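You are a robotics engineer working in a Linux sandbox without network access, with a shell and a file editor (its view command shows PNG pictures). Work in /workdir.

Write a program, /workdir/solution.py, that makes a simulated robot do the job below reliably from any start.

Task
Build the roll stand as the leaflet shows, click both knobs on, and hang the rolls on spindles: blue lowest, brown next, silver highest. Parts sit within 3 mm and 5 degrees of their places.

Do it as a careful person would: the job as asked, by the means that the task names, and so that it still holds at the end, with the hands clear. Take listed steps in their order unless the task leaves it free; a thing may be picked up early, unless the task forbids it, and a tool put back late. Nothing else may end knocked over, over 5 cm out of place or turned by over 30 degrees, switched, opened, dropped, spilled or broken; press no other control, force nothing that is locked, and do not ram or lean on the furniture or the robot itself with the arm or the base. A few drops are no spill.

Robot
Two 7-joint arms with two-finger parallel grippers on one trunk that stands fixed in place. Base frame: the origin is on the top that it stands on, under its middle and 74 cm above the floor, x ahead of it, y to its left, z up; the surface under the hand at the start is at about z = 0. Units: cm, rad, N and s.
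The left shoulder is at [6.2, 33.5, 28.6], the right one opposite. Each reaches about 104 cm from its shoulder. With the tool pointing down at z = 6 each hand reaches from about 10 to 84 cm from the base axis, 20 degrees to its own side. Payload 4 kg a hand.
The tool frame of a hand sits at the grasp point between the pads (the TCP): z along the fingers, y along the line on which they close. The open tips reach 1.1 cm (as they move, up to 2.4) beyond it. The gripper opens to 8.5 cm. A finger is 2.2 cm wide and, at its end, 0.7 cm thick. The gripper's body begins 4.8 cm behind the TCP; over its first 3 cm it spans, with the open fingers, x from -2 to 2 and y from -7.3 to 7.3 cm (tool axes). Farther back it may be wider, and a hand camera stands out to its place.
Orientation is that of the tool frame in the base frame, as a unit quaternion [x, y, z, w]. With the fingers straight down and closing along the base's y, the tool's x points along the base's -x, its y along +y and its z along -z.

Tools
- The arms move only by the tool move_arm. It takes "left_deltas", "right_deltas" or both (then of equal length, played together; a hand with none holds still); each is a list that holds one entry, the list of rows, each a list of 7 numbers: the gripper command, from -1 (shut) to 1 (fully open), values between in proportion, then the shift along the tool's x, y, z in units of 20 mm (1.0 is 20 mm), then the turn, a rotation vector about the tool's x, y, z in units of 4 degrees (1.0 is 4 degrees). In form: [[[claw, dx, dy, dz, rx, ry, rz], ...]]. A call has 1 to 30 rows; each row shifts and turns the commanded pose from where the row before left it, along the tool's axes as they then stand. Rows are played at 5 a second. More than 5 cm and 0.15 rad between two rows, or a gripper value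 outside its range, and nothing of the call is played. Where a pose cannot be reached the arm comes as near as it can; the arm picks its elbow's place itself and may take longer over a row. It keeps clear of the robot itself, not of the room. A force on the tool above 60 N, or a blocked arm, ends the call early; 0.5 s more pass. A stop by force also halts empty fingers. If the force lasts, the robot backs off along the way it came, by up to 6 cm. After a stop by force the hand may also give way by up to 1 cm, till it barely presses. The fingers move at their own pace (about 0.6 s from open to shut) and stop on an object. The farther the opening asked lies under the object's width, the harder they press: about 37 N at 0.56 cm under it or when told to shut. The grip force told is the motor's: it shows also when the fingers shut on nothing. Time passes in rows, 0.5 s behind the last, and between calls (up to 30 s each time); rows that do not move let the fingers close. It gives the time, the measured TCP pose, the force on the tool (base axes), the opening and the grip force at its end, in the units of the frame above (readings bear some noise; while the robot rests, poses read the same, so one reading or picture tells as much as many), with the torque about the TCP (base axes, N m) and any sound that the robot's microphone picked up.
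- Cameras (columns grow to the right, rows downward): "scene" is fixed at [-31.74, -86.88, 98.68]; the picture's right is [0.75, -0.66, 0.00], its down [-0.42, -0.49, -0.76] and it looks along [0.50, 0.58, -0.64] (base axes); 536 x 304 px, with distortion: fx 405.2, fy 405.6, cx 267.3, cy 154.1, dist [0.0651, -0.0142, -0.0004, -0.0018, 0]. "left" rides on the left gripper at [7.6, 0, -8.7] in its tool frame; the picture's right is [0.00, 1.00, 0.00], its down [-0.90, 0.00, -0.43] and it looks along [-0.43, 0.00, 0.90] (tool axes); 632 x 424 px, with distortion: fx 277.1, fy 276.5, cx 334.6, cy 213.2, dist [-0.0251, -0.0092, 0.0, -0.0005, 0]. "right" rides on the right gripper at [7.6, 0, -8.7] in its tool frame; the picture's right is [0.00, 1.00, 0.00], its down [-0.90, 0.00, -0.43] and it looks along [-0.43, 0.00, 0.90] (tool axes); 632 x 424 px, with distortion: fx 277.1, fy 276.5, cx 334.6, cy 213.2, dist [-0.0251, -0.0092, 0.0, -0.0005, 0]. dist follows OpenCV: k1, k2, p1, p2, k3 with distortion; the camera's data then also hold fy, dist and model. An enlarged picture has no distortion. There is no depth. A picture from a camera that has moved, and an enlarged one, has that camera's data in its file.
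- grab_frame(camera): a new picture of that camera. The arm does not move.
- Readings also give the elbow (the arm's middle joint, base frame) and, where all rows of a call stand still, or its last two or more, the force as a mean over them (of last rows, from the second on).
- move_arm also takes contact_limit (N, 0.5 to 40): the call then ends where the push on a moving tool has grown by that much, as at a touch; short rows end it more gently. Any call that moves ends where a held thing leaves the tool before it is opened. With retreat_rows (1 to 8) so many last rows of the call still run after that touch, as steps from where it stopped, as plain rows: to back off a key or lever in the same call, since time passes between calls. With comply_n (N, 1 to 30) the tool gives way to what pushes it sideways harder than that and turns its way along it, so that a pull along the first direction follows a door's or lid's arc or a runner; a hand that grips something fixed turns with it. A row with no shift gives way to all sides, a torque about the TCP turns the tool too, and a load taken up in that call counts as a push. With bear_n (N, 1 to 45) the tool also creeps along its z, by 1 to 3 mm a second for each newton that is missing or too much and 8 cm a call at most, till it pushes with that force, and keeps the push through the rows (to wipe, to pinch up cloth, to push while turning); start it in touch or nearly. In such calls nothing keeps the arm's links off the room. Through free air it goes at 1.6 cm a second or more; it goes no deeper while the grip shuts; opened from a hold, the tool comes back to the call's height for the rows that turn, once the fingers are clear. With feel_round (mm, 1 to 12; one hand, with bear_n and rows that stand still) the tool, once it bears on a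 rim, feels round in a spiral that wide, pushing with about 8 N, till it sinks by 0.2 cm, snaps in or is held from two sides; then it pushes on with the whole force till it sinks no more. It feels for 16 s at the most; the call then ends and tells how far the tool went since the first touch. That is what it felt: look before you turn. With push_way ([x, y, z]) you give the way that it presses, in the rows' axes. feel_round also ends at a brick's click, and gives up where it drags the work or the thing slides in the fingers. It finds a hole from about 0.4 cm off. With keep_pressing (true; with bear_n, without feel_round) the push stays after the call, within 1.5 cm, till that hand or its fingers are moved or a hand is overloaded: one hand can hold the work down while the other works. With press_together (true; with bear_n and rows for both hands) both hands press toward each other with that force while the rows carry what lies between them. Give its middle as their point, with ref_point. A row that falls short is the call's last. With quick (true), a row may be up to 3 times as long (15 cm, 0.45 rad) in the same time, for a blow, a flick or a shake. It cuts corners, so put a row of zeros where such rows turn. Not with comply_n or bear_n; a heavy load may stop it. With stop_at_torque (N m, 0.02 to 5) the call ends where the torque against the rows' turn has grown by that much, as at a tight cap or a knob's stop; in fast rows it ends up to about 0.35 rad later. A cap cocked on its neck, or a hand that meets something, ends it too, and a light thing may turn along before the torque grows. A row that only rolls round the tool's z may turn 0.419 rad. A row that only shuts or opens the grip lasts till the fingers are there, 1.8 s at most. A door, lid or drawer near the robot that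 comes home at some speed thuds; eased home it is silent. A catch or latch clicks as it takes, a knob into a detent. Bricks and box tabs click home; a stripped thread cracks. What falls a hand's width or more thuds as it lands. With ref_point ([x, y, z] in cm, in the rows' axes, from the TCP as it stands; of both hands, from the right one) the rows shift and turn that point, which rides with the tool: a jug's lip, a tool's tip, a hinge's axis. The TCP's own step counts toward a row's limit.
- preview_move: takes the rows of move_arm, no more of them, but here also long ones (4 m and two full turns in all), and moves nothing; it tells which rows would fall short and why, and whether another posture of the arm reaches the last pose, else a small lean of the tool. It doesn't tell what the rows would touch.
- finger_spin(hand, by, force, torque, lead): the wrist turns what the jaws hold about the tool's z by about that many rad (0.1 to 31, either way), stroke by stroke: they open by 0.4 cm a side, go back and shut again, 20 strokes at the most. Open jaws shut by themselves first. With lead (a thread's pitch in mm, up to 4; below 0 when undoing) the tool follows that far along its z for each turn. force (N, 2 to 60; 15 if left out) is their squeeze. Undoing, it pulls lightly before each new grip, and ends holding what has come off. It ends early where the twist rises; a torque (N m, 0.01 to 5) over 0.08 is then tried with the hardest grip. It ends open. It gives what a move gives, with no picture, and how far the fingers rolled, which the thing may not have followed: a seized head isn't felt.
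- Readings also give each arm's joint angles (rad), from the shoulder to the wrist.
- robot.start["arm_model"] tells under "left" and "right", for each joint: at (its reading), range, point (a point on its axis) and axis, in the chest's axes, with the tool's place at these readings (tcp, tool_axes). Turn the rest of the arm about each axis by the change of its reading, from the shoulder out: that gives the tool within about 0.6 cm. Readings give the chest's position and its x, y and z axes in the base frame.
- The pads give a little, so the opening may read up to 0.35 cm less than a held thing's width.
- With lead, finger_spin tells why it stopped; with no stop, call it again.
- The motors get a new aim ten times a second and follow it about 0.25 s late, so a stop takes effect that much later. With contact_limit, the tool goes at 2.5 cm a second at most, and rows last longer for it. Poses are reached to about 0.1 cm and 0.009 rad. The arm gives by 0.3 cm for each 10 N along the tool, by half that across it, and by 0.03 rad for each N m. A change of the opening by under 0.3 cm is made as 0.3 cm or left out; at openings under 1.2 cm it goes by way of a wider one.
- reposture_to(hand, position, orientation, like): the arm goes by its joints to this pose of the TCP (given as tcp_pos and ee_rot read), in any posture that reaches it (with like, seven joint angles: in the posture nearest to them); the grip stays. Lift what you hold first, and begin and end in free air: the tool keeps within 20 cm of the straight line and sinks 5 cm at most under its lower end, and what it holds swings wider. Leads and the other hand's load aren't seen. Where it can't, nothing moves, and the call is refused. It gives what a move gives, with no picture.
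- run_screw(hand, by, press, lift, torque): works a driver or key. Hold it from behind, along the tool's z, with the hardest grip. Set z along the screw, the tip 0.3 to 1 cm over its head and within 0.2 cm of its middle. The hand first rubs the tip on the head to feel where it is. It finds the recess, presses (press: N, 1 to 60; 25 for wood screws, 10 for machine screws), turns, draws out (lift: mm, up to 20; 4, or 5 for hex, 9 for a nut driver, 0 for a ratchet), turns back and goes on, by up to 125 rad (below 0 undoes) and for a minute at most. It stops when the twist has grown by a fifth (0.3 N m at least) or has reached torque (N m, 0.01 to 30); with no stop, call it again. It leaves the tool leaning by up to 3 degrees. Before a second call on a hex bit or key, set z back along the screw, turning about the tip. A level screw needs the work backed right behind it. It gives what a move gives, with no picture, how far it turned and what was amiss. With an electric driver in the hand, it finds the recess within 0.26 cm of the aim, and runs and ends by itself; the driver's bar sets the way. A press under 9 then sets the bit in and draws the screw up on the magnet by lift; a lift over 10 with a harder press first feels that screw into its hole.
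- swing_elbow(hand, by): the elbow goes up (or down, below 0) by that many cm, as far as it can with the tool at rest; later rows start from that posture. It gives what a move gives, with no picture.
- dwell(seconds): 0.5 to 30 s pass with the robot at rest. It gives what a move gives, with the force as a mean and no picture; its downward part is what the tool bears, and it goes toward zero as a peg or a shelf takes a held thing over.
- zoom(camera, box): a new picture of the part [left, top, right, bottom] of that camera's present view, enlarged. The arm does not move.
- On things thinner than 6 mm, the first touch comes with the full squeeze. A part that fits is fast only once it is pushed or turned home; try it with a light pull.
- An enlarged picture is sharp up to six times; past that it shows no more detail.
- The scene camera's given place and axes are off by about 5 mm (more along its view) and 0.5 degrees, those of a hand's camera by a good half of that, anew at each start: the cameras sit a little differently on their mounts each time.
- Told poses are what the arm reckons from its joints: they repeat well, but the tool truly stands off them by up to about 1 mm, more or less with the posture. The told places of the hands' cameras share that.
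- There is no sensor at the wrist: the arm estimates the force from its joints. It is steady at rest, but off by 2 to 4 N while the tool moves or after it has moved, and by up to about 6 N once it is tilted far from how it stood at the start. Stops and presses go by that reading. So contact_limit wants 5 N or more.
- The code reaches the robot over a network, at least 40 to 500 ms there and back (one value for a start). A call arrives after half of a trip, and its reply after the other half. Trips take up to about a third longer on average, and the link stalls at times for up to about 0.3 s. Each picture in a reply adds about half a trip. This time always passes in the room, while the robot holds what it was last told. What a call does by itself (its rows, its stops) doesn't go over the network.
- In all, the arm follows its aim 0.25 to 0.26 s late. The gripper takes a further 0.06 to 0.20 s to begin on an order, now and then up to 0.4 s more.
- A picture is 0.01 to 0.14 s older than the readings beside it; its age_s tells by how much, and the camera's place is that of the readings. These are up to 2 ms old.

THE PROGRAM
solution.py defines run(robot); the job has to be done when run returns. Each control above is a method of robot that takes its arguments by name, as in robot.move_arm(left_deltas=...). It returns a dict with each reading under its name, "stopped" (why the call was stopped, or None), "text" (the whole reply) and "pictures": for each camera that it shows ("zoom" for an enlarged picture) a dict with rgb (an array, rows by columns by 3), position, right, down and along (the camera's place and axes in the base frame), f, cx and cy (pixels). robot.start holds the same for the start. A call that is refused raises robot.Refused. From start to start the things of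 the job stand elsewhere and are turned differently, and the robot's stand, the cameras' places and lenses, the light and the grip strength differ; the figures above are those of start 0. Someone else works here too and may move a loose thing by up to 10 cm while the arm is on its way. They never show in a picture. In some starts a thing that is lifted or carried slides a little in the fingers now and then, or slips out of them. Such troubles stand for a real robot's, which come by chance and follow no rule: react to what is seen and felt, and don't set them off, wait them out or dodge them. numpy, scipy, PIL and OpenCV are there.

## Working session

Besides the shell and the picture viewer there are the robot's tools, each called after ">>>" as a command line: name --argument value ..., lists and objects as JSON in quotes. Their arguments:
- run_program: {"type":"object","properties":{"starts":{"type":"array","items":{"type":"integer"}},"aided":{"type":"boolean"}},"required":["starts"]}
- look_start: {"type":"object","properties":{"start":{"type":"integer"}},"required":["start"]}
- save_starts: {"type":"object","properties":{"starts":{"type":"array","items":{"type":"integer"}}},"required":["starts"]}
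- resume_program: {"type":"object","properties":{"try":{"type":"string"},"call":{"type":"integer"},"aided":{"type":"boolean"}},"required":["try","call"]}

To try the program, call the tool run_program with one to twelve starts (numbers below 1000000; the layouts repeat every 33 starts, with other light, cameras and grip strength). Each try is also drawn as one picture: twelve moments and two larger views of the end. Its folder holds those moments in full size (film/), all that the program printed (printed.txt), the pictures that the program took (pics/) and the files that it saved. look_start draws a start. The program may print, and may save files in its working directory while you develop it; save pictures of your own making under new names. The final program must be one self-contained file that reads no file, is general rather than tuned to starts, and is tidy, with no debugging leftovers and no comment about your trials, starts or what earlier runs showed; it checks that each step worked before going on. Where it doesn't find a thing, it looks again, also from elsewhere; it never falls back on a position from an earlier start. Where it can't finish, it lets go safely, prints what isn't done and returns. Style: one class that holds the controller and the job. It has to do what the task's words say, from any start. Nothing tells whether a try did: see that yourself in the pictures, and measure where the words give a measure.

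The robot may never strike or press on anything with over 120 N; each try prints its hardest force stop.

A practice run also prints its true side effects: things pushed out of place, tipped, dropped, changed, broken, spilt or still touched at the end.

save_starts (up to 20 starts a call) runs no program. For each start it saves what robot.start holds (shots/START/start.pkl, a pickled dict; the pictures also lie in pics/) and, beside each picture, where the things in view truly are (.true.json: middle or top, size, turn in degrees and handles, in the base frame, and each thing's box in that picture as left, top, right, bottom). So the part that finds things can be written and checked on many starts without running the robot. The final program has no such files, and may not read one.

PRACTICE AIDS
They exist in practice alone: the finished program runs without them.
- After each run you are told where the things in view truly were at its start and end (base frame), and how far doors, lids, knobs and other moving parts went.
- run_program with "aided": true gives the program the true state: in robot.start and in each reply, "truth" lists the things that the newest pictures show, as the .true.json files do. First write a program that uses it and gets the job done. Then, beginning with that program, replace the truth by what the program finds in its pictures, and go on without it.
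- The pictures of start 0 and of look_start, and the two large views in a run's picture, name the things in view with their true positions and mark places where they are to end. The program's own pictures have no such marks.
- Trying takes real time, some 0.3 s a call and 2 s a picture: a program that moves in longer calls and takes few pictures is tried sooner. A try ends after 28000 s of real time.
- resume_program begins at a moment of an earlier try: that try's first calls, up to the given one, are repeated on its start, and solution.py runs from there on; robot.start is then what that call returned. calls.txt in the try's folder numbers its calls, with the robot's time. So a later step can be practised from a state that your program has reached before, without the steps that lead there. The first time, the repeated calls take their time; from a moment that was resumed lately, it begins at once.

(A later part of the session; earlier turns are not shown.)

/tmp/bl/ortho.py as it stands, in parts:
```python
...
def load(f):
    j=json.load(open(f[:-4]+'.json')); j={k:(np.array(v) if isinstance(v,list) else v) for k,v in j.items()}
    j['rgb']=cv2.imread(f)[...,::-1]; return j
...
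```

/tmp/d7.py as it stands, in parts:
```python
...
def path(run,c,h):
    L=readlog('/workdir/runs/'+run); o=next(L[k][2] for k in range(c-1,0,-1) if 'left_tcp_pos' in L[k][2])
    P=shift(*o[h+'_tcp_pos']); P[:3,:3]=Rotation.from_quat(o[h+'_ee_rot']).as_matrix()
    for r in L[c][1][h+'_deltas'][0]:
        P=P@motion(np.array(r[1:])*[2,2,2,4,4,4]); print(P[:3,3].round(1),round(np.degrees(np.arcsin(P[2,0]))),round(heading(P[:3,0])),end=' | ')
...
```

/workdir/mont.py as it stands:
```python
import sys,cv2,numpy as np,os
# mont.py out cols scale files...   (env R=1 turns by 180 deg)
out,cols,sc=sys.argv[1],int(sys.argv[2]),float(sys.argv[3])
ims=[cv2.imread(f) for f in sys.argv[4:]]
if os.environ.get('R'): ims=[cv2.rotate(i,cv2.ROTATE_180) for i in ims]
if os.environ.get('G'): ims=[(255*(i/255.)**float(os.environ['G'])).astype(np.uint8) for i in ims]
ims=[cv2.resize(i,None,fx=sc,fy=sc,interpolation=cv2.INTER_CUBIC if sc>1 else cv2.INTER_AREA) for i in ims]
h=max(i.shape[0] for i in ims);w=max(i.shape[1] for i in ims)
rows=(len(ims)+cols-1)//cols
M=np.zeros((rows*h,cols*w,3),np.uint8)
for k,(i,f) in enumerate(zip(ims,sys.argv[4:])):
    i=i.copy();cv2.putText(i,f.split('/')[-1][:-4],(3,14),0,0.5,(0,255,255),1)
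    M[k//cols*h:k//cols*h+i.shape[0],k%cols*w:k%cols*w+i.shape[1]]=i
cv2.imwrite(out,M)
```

```bash
cd /workdir; cat > dev/picmap.py <<'E'
import sys,glob,os,json
run,t0,t1=sys.argv[1],float(sys.argv[2]),float(sys.argv[3])
L=[l.split() for l in open(run+'/calls.txt')]
g=[l for l in L if l[3] in('grab_frame','zoom')]
P=sorted([f for f in glob.glob(run+'/pics/*.png') if not os.path.basename(f).startswith('000')],key=lambda f:int(os.path.basename(f).split('_')[0]))
print(len(g),len(P),file=sys.stderr)
for l,f in zip(g,P):
    if t0<float(l[1])<t1:
        j=json.load(open(f[:-4]+'.json'))
        print(l[0],l[1],j['position'],j['along'],os.path.basename(f),file=sys.stderr); print(f)
E
python3 dev/picmap.py runs/031_start409 980 1230 > /tmp/fl.txt; python3 mont.py /tmp/m1.png 4 0.62 $(head -16 /tmp/fl.txt); python3 mont.py /tmp/m2.png 4 0.62 $(tail -n +17 /tmp/fl.txt)
```

```text
316 316
406 987.3 [33.85, 23.66, 34.61] [0.0006, -0.4338, -0.901] 454_left.png
407 987.9 [33.8, 7.28, 36.99] [0.0044, -0.1861, -0.9825] 455_right.png
414 1006.0 [26.15, 14.02, 20.77] [0.4143, -0.6515, -0.6356] 462_left.png
418 1010.4 [26.13, 13.16, 18.19] [0.41, -0.6512, -0.6386] 466_left.png
421 1016.1 [26.11, 13.13, 14.87] [0.41, -0.6514, -0.6385] 469_left.png
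425 1021.5 [26.14, 18.03, 19.77] [0.4158, -0.6506, -0.6354] 473_left.png
428 1028.6 [33.78, 17.79, 33.28] [-0.0161, -0.4261, -0.9046] 476_left.png
431 1035.5 [19.4, 6.61, 27.02] [-0.0006, 0.0022, -1.0] 479_left.png
439 1047.8 [19.27, 6.19, 26.82] [0.0008, -0.0029, -1.0] 488_left.png
441 1052.5 [34.05, 17.92, 33.35] [-0.0201, -0.4212, -0.9068] 490_left.png
444 1086.5 [29.2, 47.13, 21.23] [-0.0353, -0.4293, -0.9025] 493_left.png
451 1098.2 [29.88, 47.27, 21.37] [-0.0316, -0.4275, -0.9035] 501_left.png
455 1106.7 [40.27, -40.78, 20.97] [-0.3359, -0.0127, -0.9418] 505_right.png
461 1116.9 [38.12, -37.69, 22.11] [-0.3425, -0.025, -0.9392] 511_right.png
467 1135.5 [33.81, 8.5, 35.39] [0.0048, 0.4213, -0.9069] 517_left.png
468 1136.2 [27.48, -1.35, 39.33] [-0.0056, 0.1322, -0.9912] 518_right.png
469 1139.4 [33.81, 8.5, 35.39] [0.0048, 0.4213, -0.9069] 519_left.png
470 1140.0 [27.56, -1.24, 39.26] [-0.0025, 0.1372, -0.9906] 520_right.png
473 1148.2 [33.81, 8.5, 35.39] [0.0047, 0.4213, -0.9069] 523_left.png
475 1151.1 [33.81, 8.5, 35.39] [0.0048, 0.4213, -0.9069] 525_left.png
477 1161.8 [33.81, 8.5, 35.4] [0.0048, 0.421, -0.907] 528_left.png
478 1162.4 [33.7, -8.5, 33.26] [0.0126, 0.8958, -0.4441] 529_right.png
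486 1182.9 [40.76, 15.8, 23.88] [-0.4482, -0.2921, -0.8449] 537_left.png
490 1194.1 [40.91, 16.0, 38.97] [-0.3758, 0.0009, -0.9267] 541_left.png
491 1194.7 [47.12, -12.22, 44.88] [-0.3683, 0.7837, -0.5002] 542_right.png
493 1201.8 [40.92, 16.0, 38.96] [-0.376, 0.0009, -0.9267] 544_left.png
494 1202.4 [55.81, -6.1, 44.89] [-0.6086, 0.6176, -0.4982] 545_right.png
497 1214.0 [44.3, 12.09, 40.02] [-0.269, -0.1586, -0.95] 548_right.png
499 1218.7 [27.48, 16.61, 40.02] [0.1554, -0.2703, -0.9501] 550_right.png
501 1223.0 [28.18, 26.02, 36.22] [0.1561, -0.2662, -0.9512] 553_right.png
503 1227.6 [44.18, 21.8, 36.12] [-0.2672, -0.1604, -0.9502] 555_right.png
```

View /tmp/m1.png

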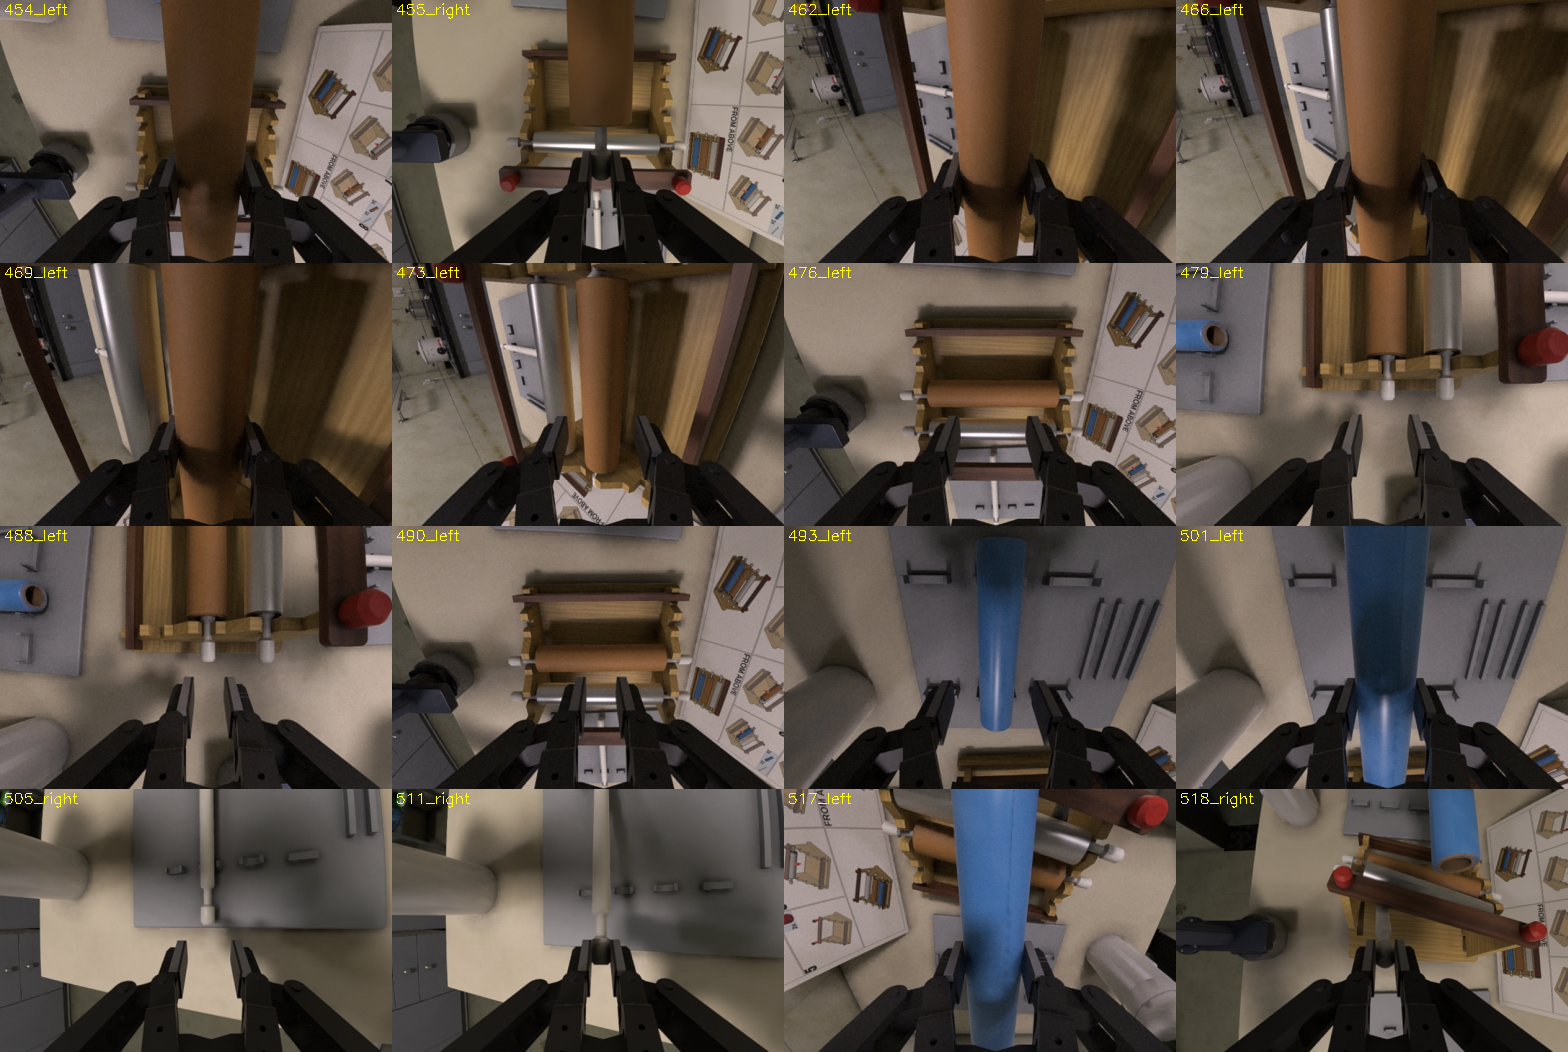

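View /tmp/m2.png

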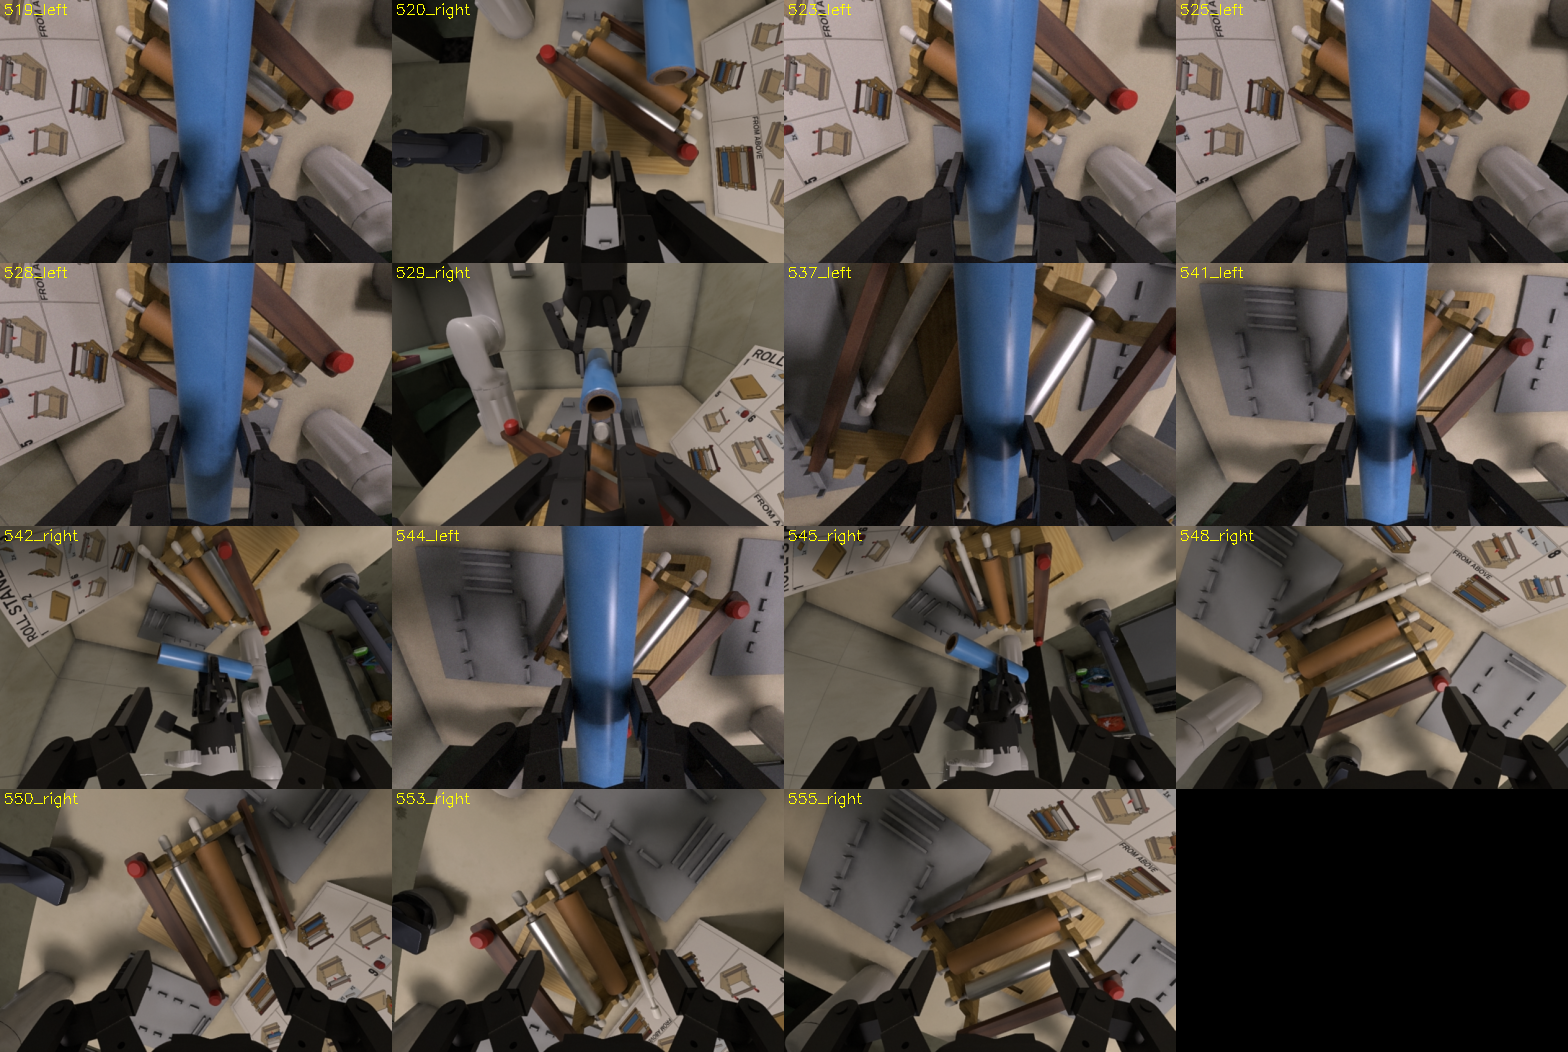

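```bash
cd /workdir; P=runs/031_start409/pics; G=0.7 python3 mont.py /tmp/m3.png 2 1.2 $P/505_right.png $P/511_right.png $P/518_right.png $P/520_right.png $P/517_left.png $P/529_right.png; cat $P/511_right.json; echo; cat $P/518_right.json; echo; cat $P/520_right.json
```

```text
{"position": [38.12, -37.69, 22.11], "right": [0.9391, 0.0175, -0.343], "down": [0.025, -0.9995, 0.0175], "along": [-0.3425, -0.025, -0.9392], "f": 277.1, "cx": 334.6, "cy": 213.2, "fy": 276.5, "dist": [-0.0251, -0.0092, 0.0, -0.0005, 0], "model": "radial", "age_s": 0.034}
{"position": [27.48, -1.35, 39.33], "right": [1.0, 0.0064, -0.0049], "down": [0.0057, -0.9912, -0.1322], "along": [-0.0056, 0.1322, -0.9912], "f": 277.1, "cx": 334.6, "cy": 213.2, "fy": 276.5, "dist": [-0.0251, -0.0092, 0.0, -0.0005, 0], "model": "radial", "age_s": 0.017}
{"position": [27.56, -1.24, 39.26], "right": [1.0, 0.0048, -0.0018], "down": [0.0045, -0.9906, -0.1372], "along": [-0.0025, 0.1372, -0.9906], "f": 277.1, "cx": 334.6, "cy": 213.2, "fy": 276.5, "dist": [-0.0251, -0.0092, 0.0, -0.0005, 0], "model": "radial", "age_s": 0.05}
```

```bash
cd /workdir; cat dev/p2_arm.py
```

```text
class RollStand:
    """The robot's controller and the job."""

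    def __init__(self, robot):
        self.robot = robot
        self.arms = {hand: self.arm_model(hand) for hand in HANDS}
        self.joints, self.tool, self.width = {}, {}, {}
        self.read(robot.start)
        self.asked = {hand: OPEN for hand in HANDS}
        self.holds = {hand: [] for hand in HANDS}
        pictures = robot.start["pictures"]
        self.camera = {hand: inverse(self.tool[hand]) @ frame(*[pictures[hand][key] for key in ("right", "down", "position")])
                       for hand in HANDS}
        self.mount = {hand: np.eye(4) for hand in HANDS}
        self.white = {}
        self.refused = {hand: [] for hand in HANDS}
        self.shunned = []
        self.heard = ""
        self.parts = {}
        self.fixtures, self.limits = [], []
        self.steps = [(kind, place) for kind, places in PLACES.items() for place in places]
        self.stand_checked = False

    @staticmethod
    def new_part(kind, pose, name=None):
        return Record(name=name or kind, kind=kind, shape=SHAPES[kind], pose=pose, hold=None, grip=None, taken=None,
                      home=None, place=None, lost=False, strayed=False)

    # ------------------------------------------------------------ the arms' model

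    def arm_model(self, hand):
        """Joint axes and tool pose with all joints at zero, where the arm points straight up."""
        told = self.robot.start["arm_model"][hand]
        chest = shift(*self.robot.start["chest position"])
        chest[:3, :3] = np.transpose(self.robot.start["chest axes"])
        points, axes = [], []
        for point, axis, at in zip(told["point"], unit(told["axis"]), told["at"]):
            points.append(moved(chest, np.array(point)))
            axes.append(chest[:3, :3] @ axis)
            chest = chest @ shift(*point) @ turn(axis, -np.degrees(at)) @ inverse(shift(*point))
        points, axes = np.array(points), np.array(axes)
        skew = np.zeros((7, 4, 4))
        skew[:, :3, :3] = np.cross(np.eye(3), axes[:, None])
        skew[:, :3, 3] = np.cross(points, axes)
        tool = chest @ frame(*told["tool_axes"][:2], told["tcp"])
        low, high = np.transpose(told["range"])
        return Record(points=np.c_[points, np.ones(7)], axes=axes, skew=skew, square=skew @ skew, tool=tool,
                      low=np.maximum(low + 0.06, [-9, -9, -9, 0.3, -9, -9, -9]), high=high - [.06, .06, .06, .03, .06, .04, .06])

    def forward(self, hand, joints):
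        """The tool's pose, and a point on each joint's axis and its direction."""
        arm = self.arms[hand]
        links = np.eye(4) + np.sin(joints)[:, None, None] * arm.skew + (1 - np.cos(joints))[:, None, None] * arm.square
        for k in range(1, 7):
            links[k] = links[k - 1] @ links[k]
        return (links[6] @ arm.tool, np.einsum("kij,kj->ki", links[:, :3], arm.points),
                np.einsum("kij,kj->ki", links[:, :3, :3], arm.axes))

    def follow(self, hand, joints, poses):
        """The postures that the arm takes along these poses, or None where a joint runs out."""
        arm, postures = self.arms[hand], []
        low, high = np.minimum(arm.low, joints), np.maximum(arm.high, joints)
        for pose in poses:
            joints = self.settle(hand, joints, pose)
            if joints is None or np.any(joints < low - 0.01) or np.any(joints > high + 0.01):
                return None
            postures.append(joints)
        return postures

    def settle(self, hand, joints, pose):
        """The posture at this pose that the least joint motion leads to."""
        for _ in range(8):
            tool, points, axes = self.forward(hand, joints)
            error = np.r_[(pose[:3, 3] - tool[:3, 3]) / 100, cv2.Rodrigues(pose[:3, :3] @ tool[:3, :3].T)[0][:, 0]]
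            if norm(error) < 5e-4:
                return joints
            jacobian = np.vstack([np.cross(axes, tool[:3, 3] - points).T / 100, axes.T])
            joints = joints + jacobian.T @ np.linalg.solve(jacobian @ jacobian.T + 1e-5 * np.eye(6), error)
        return None

    def postures(self, hand, pose):
        """Elbow-up postures at this pose, the easiest first."""
        arm = self.arms[hand]
        shoulder = np.r_[arm.points[0, :2], arm.points[1, 2]]
        upper, fore, last = np.diff([arm.points[1, 2], arm.points[3, 2], arm.points[5, 2], arm.tool[2, 3]])
        span = pose[:3, 3] - last * pose[:3, 2] - shoulder
        reach, along = norm(span), unit(span)
        if not 24 < reach < upper + fore - 0.7:
            return []
        foot = (upper ** 2 - fore ** 2 + reach ** 2) / (2 * reach)
        signs = np.sign(arm.axes.sum(1))

        def splits(rotation):
            first, second = np.arctan2(rotation[1, 2], rotation[0, 2]), np.arccos(np.clip(rotation[2, 2], -1, 1))
            third = np.arctan2(rotation[2, 1], -rotation[2, 0])
            return [(first, second, third), (first + np.pi, -second, third + np.pi)]

        found = []
        for swivel in (1, 15, -15, 35, -35, 55, -55):
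            aside = turn(along, swivel)[:3, :3] @ unit(Z - along * along[2])
            to_elbow = foot * along + np.sqrt(upper ** 2 - foot ** 2) * aside
            hinge = unit(np.cross(to_elbow, span))
            first = np.column_stack([np.cross(hinge, unit(to_elbow)), hinge, unit(to_elbow)])
            bend = angle(to_elbow, span - to_elbow)
            rest = (first @ turn(Y, bend)[:3, :3]).T @ pose[:3, :3] @ arm.tool[:3, :3].T
            for a, b in itertools.product(splits(first), splits(rest)):
                joints = (signs * np.r_[a, np.radians(bend), b] + np.pi) % (2 * np.pi) - np.pi
                if np.all(joints > arm.low - 0.05) and np.all(joints < arm.high + 0.05):
                    strain = abs(swivel) / 40 + 0.3 * np.sum(joints[[0, 2, 4]] ** 2) + 0.5 * norm(joints - self.joints[hand])
                    found.append((strain, joints))
        settled = [self.settle(hand, joints, pose) for _, joints in sorted(found, key=lambda item: item[0])[:7]]
        return [q for q in settled if q is not None and np.all(q > arm.low) and np.all(q < arm.high)]

    # ------------------------------------------------------------ room around the arms

    def arm_balls(self, hand, joints):
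        """The upper arm and the forearm as rows of x, y, z and radius."""
        points = self.forward(hand, joints)[1]
        centres = np.vstack([np.linspace(points[1], points[3], 9)[2:], np.linspace(points[3], points[5], 8)[1:]])
        return np.c_[centres, np.r_[np.full(6, 5.5), 7.0, np.full(6, 5.0), 6.0]]

    def trunk_balls(self, margin=0.0):
        """The arms' columns, with a margin, their shoulders, and the mast."""
        balls = [(-0.27 * z, 0, 8 + z, 3.0) for z in range(0, 100, 4)]
        for arm in self.arms.values():
            x, y = arm.points[0, :2]
            balls += [(x, y, z, 4.8 + margin) for z in np.arange(0, 23, 2.0)] + [(x, y, 25.5, 5.8), (x, y, 29, 6.3)]
        return np.array(balls)

    def load_points(self, hand):
        """What this hand carries, as points in the tool's axes."""
        loads = [moved(part.grip, part.shape.points[::3]) for part in self.holds[hand]]
        return np.vstack(loads) if loads else np.zeros((0, 3))

    def coarse_balls(self, hand, joints):
        """An arm in this posture with its hand and its load, in a coarse form."""
        balls = hand_balls(round(self.width[hand], 1))
        fine = balls[:, 3] < 1
        load = self.load_points(hand)[::6]
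        balls = np.vstack([balls[~fine], balls[fine][::7] + [0, 0, 0, 0.6], np.c_[load, np.ones(len(load))]])
        return np.vstack([self.arm_balls(hand, joints), carried(self.forward(hand, joints)[0], balls)])

    def obstacles(self, hand, without=(), alone=False):
        """All that this hand has to keep clear of; alone leaves out the other arm."""
        things = [part for part in list(self.parts.values()) + self.fixtures
                  if part.grip is None and not part.lost and not any(part is left_out for left_out in without)]
        other = [] if alone else [self.coarse_balls(OTHER[hand], self.joints[OTHER[hand]]) + [0, 0, 0, 1.0]]
        return Record(things=things, balls=np.vstack([self.trunk_balls(1.0)] + other))

    def room(self, balls, obstacles):
        """The least distance between these balls and the obstacles."""
        centres, radii = balls[:, :3], balls[:, 3]
        least = min(np.min(centres @ normal - offset - radii) for normal, offset in self.limits)
        low, high = centres.min(0) - 12, centres.max(0) + 12
        for thing in obstacles.things:
            near = norm(centres - moved(thing.pose, thing.shape.middle)) - radii < thing.shape.radius + 4
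            if near.any():
                least = min(least, np.min(distance(thing.shape, moved(inverse(thing.pose), centres[near])) - radii[near]))
        others = obstacles.balls[np.all((obstacles.balls[:, :3] > low) & (obstacles.balls[:, :3] < high), axis=1)]
        return min(least, apart(balls, others))

    def hand_room(self, poses, opening, obstacles, load=None, enough=-np.inf):
        """The least room for the hand and its load over these poses; it gives up below enough."""
        balls = hand_balls(round(opening, 1))
        if load is not None and len(load):
            balls = np.vstack([balls, np.c_[load, np.zeros(len(load))]])
        least = np.inf
        for pose in poses:
            least = min(least, self.room(carried(pose, balls), obstacles))
            if least < enough:
                break
        return least

    def arm_room(self, hand, postures, obstacles):
        """The least room for the arm's links, and between the hand and its own upper arm."""
        least = np.inf
        for joints in postures:
            balls, tool = self.arm_balls(hand, joints), self.forward(hand, joints)[0]
            fist = moved(tool, np.array([[0, 0, 0], [0, 0, -6], [3, 0, -10], [0, 0, -14]]))
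            least = min(least, self.room(balls[1:], obstacles), np.min(norm(fist[:, None] - balls[:5, :3])) - 12)
        return least

    def passable(self, hand, joints, stops, obstacles):
        """Whether the arm, in this posture at the first stop, can go on through all the others."""
        rest = self.follow(hand, joints, line(stops, 3.0))
        return rest is not None and self.arm_room(hand, [joints] + rest[::-2], obstacles) > 1.0

    def posture_for(self, hand, stops, obstacles):
        return next((joints for joints in self.postures(hand, stops[0]) if self.passable(hand, joints, stops, obstacles)), None)

    # ------------------------------------------------------------ moving

    def read(self, reply):
        for hand in HANDS:
            self.joints[hand] = np.array(reply[hand + "_joint angles"])
            self.tool[hand] = shift(*reply[hand + "_tcp_pos"])
            self.tool[hand][:3, :3] = Rotation.from_quat(reply[hand + "_ee_rot"]).as_matrix()
            self.width[hand] = float(np.clip(reply[hand + "_grip_width"], 0, OPEN))
        self.reply = reply

    def carry_on(self, reply):
        """Takes in a reply, and moves what the hands hold along with them."""
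        self.read(reply)
        self.heard += str(reply.get("heard", ""))
        for hand in HANDS:
            for part in self.holds[hand]:
                part.pose = self.tool[hand] @ part.grip
        for hand, load in self.holds.items():
            if load and (self.width[hand] < load[0].hold.width - 0.6 or reply[hand + "_grasp_force"] < 1.0):
                for part in self.unload(hand):
                    part.lost = True
                raise Trouble(f"the {load[0].name} slipped out of the {hand} hand")
        return reply["stopped"]

    def unload(self, hand):
        load, self.holds[hand] = self.holds[hand], []
        for part in load:
            part.grip = None
        return load

    def rows(self, hand, poses):
        grip = 2 * self.asked[hand] / OPEN - 1
        steps = [gap(a, b) for a, b in zip([self.tool[hand]] + poses, poses)]
        return [[grip] + [float(v) for v in step / [2, 2, 2, 4, 4, 4]] for step in steps]

    def play(self, hand, poses, **options):
        """Moves the tool through the poses; gives why it did not get to the last, if it did not."""
        while poses:
            poses = line([self.tool[hand], poses[0]], 4.8, 8.4) + poses[1:]
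            now, poses = poses[:30], poses[30:]
            if stopped := self.carry_on(self.robot.move_arm(**{hand + "_deltas": [self.rows(hand, now)]}, **options)):
                return stopped
            if norm(gap(self.tool[hand], now[-1]) / [1, 1, 1, 4, 4, 4]) > 1.2:
                return SHORT
        return None

    def move(self, hand, *stops, step=3.0):
        """A move in free air along straight lines."""
        if stopped := self.play(hand, line([self.tool[hand], *stops], step)):
            raise Trouble(f"the {hand} hand did not get there ({stopped})")

    def home_in(self, hand, pose):
        """A move, and then small ones until the tool stands right at the pose."""
        for _ in range(3):
            off = gap(self.tool[hand], pose)
            if norm(off[:3]) < 0.09 and norm(off[3:]) < 0.3:
                break
            self.move(hand, pose, step=2.0)

    def fingers(self, hand, opening):
        self.asked[hand] = float(np.clip(opening, 0, OPEN))
        self.play(hand, [self.tool[hand]])

    def swung(self, hand, joints):
        """The tool's pose in this posture, but tilted so that a spindle that lies loose in its load is level."""
        pose = self.forward(hand, joints)[0]
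        for spindle in self.holds[hand][1:]:
            axis = (pose @ spindle.grip)[:3, 0]
            pose[:3, :3] = turn(unit(np.cross(Z, axis)), 90 - angle(axis, Z))[:3, :3] @ pose[:3, :3]
        return pose

    def sweep_is_clear(self, hand, a, b, obstacles, margin):
        """Whether the arm can swing by its joints from posture a to posture b."""
        if any(np.abs(swing - [a, b]).max() < 0.25 for swing in self.refused[hand]):
            return False
        count = int(np.abs(b - a).max() / 0.07) + 2
        postures = np.linspace(a, b, count)
        poses = [self.swung(hand, joints) for joints in postures]
        places = np.array([pose[:3, 3] for pose in poses])
        if np.max(norm(places - np.linspace(places[0], places[-1], count))) > 14 or places[:, 2].min() < places[[0, -1], 2].min() - 3:
            return False
        if self.holds[hand][1:] and self.follow(hand, a, poses[::2]) is None:
            return False
        opening, load = self.width[hand], self.load_points(hand)
        need = min(margin, self.hand_room([poses[0], poses[-1]], opening, obstacles, load) - 0.3)
        middle_first = sorted(range(1, count - 1), key=lambda k: (k % 4 > 0, abs(k - count / 2)))
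        if self.hand_room([poses[k] for k in middle_first], opening, obstacles, load, need) < need:
            return False
        return self.arm_room(hand, postures[::3], obstacles) > min(1.0, self.arm_room(hand, [a, b], obstacles) - 0.3)

    def route(self, hand, goal, margin, strays=0):
        """Postures that lead from the present one to the goal by clear swings, or None; strays are random ones to try too."""
        obstacles, start = self.obstacles(hand), self.joints[hand]
        if self.sweep_is_clear(hand, start, goal, obstacles, margin):
            return [goal]
        nodes = [start, goal]
        for end in (start, goal):
            pose = self.forward(hand, end)[0]
            outward = unit((pose[:3, 3] - self.arms[hand].points[0, :3]) * [1, 1, 0])
            inward = (36, 0, 30) - pose[:3, 3]
            for way in (8 * Z, 16 * Z, 26 * Z, -10 * pose[:3, 2], 12 * Z + 10 * outward, 22 * Z + 14 * outward, 10 * unit(inward), 0.7 * inward):
                postures = self.follow(hand, end, line([pose, shift(*way) @ pose]))
                nodes += postures[-1:] if postures else []
        for between in np.linspace(start, goal, 5)[1:-1]:
            pose = self.forward(hand, between)[0]
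            for place in (np.r_[pose[:2, 3], 30.0], np.r_[pose[:2, 3], 40.0], np.r_[36.0, 0.5 * pose[1, 3], 36.0]):
                postures = self.follow(hand, between, line([pose, shift(*(place - pose[:3, 3])) @ pose]))
                nodes += postures[-1:] if postures else []
        scatter = np.random.default_rng(0).normal(size=(strays, 7)) * [0.4, 0.25, 0.2, 0.35, 0.3, 0.4, 0.3]
        scatter = np.clip(np.linspace(start, goal, strays) + scatter, self.arms[hand].low, self.arms[hand].high)
        nodes += [q for q in scatter if 20 < self.forward(hand, q)[0][2, 3] < 60 and self.arm_room(hand, [q], obstacles) > 2]
        opening, load = self.width[hand], self.load_points(hand)
        nodes[2:] = [q for q in nodes[2:] if self.hand_room([self.forward(hand, q)[0]], opening, obstacles, load) > margin]

        def length(i, j):
            return norm((nodes[i] - nodes[j]) * [1, 2, 1, 2, 0.5, 1, 0.3])

        queue, reached = [(0.0, 0.0, [0])], set()
        while queue:
            _, cost, path = heapq.heappop(queue)
            last = path[-1]
            if last in reached or (last and not self.sweep_is_clear(hand, nodes[path[-2]], nodes[last], obstacles, margin)):
                continue
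            if last == 1:
                return [nodes[k] for k in path[1:]]
            reached.add(last)
            for k in set(range(len(nodes))) - reached:
                total = cost + length(last, k) + 0.5
                heapq.heappush(queue, (total + length(k, 1), total, path + [k]))
        return None

    def curve(self, hand, a, b):
        """Tool poses, a row apart, along which the joints turn evenly from posture a to posture b."""
        shares = np.linspace(0, 1, 25)
        poses = [self.swung(hand, a + share * (b - a)) for share in shares]
        ways = np.array([gap(*pair) for pair in zip(poses, poses[1:])])
        rows = np.r_[0, np.cumsum(np.maximum(norm(ways[:, :3]) / 3.6, norm(ways[:, 3:]) / 7) + 1e-6)] * (1.4 if self.holds[hand][1:] else 1)
        marks = np.r_[np.linspace(0.4, rows[-1] - 0.4, int(rows[-1]) + 2) if rows[-1] > 1 else [], rows[-1]]
        return [self.swung(hand, a + share * (b - a)) for share in np.interp(marks, rows, shares)]

    def reposture(self, hand, joints, halves=2):
        """Swings the arm by its joints, if that is refused by halves, but never with a loose spindle; tells whether it did."""
        start, pose = self.joints[hand], self.forward(hand, joints)[0]
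        if np.abs(start - joints).max() < 0.1:
            return True
        if self.holds[hand][1:]:
            return False
        try:
            stopped = self.carry_on(self.robot.reposture_to(hand=hand, position=pose[:3, 3].tolist(), like=joints.tolist(),
                                                            orientation=Rotation.from_matrix(pose[:3, :3]).as_quat().tolist()))
        except self.robot.Refused:
            print("  refused", halves, start, joints)  # DEV
            return halves > 0 and all(self.reposture(hand, to, halves - 1) for to in ((start + joints) / 2, joints))
        if stopped:
            raise Trouble(f"the {hand} arm was stopped on its way ({stopped})")
        return True

    def go_along(self, hand, nodes, stops, alone):
        """Takes the arm through these postures, by rows where they keep it clear; tells whether it got to the end."""
        obstacles = self.obstacles(hand)
        for a, b in zip([self.joints[hand]] + nodes, nodes):
            poses = self.curve(hand, a, b)
            postures = self.follow(hand, self.joints[hand], poses)
            if postures is None or self.arm_room(hand, postures[::2], obstacles) < min(1.0, self.arm_room(hand, [a, b], obstacles) - 0.3):
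                stopped = None if self.reposture(hand, a) and self.reposture(hand, b) else SHORT
            else:
                stopped = self.play(hand, poses)
            if stopped == SHORT:
                self.refused[hand] += [np.array([start, b]) for start in (a, self.joints[hand])]
                return False
            if stopped:
                raise Trouble(f"the {hand} arm was stopped on its way ({stopped})")
        elbows = [self.forward(hand, joints)[1][3] for joints in (self.joints[hand], nodes[-1])]
        if norm(elbows[0] - elbows[1]) > 14 or not self.passable(hand, self.joints[hand], [self.tool[hand], *stops], self.obstacles(hand, alone=alone)):
            if not self.reposture(hand, nodes[-1]):
                self.refused[hand].append(np.array([self.joints[hand], nodes[-1]]))
                return False
        return True

    def find_way(self, hand, goal, stops=(), alone=False):
        """Takes the arm round whatever is in the way to a posture, or one as good for going on through the stops; tells whether it did."""
        for _ in range(4):
            nodes = self.route(hand, goal, 3.0) or self.route(hand, goal, 1.2) or self.route(hand, goal, 1.2, 200)
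            if nodes is None or self.go_along(hand, nodes, stops, alone):
                return nodes is not None
        return False

    def travel(self, hand, goal, stops, alone=False):
        if not self.find_way(hand, goal, stops, alone):
            raise Trouble(f"no clear way for the {hand} arm")

    def hanging(self, hand):
        """The tool pointing down, or with a roll as much aslant as keeps that level."""
        grips = [part.grip for part in self.holds[hand] if part.kind in SEATS]
        return DOWN @ turn(Y, sum(np.degrees(np.arctan(grip[2, 0] / grip[0, 0])) for grip in grips))

    def make_way(self, hand, postures):
        """Takes the other arm aside, if it is low or near where this arm is going to be."""
        other, now = OTHER[hand], self.joints[OTHER[hand]]
        postures = list(np.linspace(self.joints[hand], postures[0], 4)[1:-1]) + list(postures)
        needed = np.vstack([self.coarse_balls(hand, joints) for joints in postures])
        present = apart(needed, self.coarse_balls(other, now)) if self.tool[other][2, 3] > 20 else -np.inf
        if present > 9:
            return
        wall, obstacles, choices = -self.limits[2][1], self.obstacles(other), []
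        sides = (wall - 17, wall - 26, wall - 36) if other == "left" else (-24, -32, -44, -56, -66)
        spots = [(x, y, 30) for x in (34, 22, 44) for y in sides if y > wall - 104 or not self.holds[other]]
        for spot, yaw in itertools.product(spots, (heading(-self.tool[other][:3, 0]), -90, 180, 90)):
            pose = shift(*spot) @ turn(Z, yaw) @ self.hanging(other)
            if self.hand_room([pose], self.width[other], obstacles, self.load_points(other)) > 3:
                for joints in self.postures(other, pose)[:2]:
                    free = apart(needed, self.coarse_balls(other, joints))
                    if free > present + 2 and self.arm_room(other, [joints], obstacles) > 2:
                        choices.append((2 * np.abs(joints - now).max() + 6 * max(abs(joints[6]) - 2.5, 0) - min(free, 14), joints))
        self.travel_to_one(other, choices)

    def travel_to_one(self, hand, choices, before=None):
        """Takes the arm to the cheapest of these postures to which there is a way; tells whether it did."""
        choices = [joints for _, joints in sorted(choices, key=lambda choice: choice[0])]
        for joints, strays in [(joints, 0) for joints in choices[:5]] + [(joints, 200) for joints in choices[:1]]:
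            if before:
                before(hand, [joints])
            if self.route(hand, joints, 1.2, strays) and self.find_way(hand, joints):
                return True
        return False

    def visit(self, hand, poses, alone=True):
        """Takes the hand to an early or easy one of these poses, and tells whether it did; if alone, the other arm makes way."""
        obstacles, choices = self.obstacles(hand, alone=alone), []
        for rank, pose in enumerate(poses):
            if len(choices) < 4 and self.hand_room([pose], self.width[hand], obstacles, self.load_points(hand)) > 1.5:
                joints = self.posture_for(hand, [pose], obstacles)
                if joints is not None:
                    choices.append((0.3 * rank + np.abs(joints - self.joints[hand]).max() + 3 * max(abs(joints[6]) - 2.5, 0), joints))
        return self.travel_to_one(hand, choices, self.make_way if alone else None)

    def go(self, hand, stops, without=()):
        """Takes the hand to the first of the stops, in a posture that is good for the others; if that fails they are shunned."""
        self.shunned.append(stops[-2])
        posture = self.posture_for(hand, stops, self.obstacles(hand, without, alone=True))
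        if posture is None:
            raise Trouble(f"the {hand} arm cannot reach there")
        self.make_way(hand, [posture] + self.follow(hand, posture, line(stops, 3.0))[::-4])
        self.travel(hand, posture, stops[1:])
        self.shunned.pop()
```

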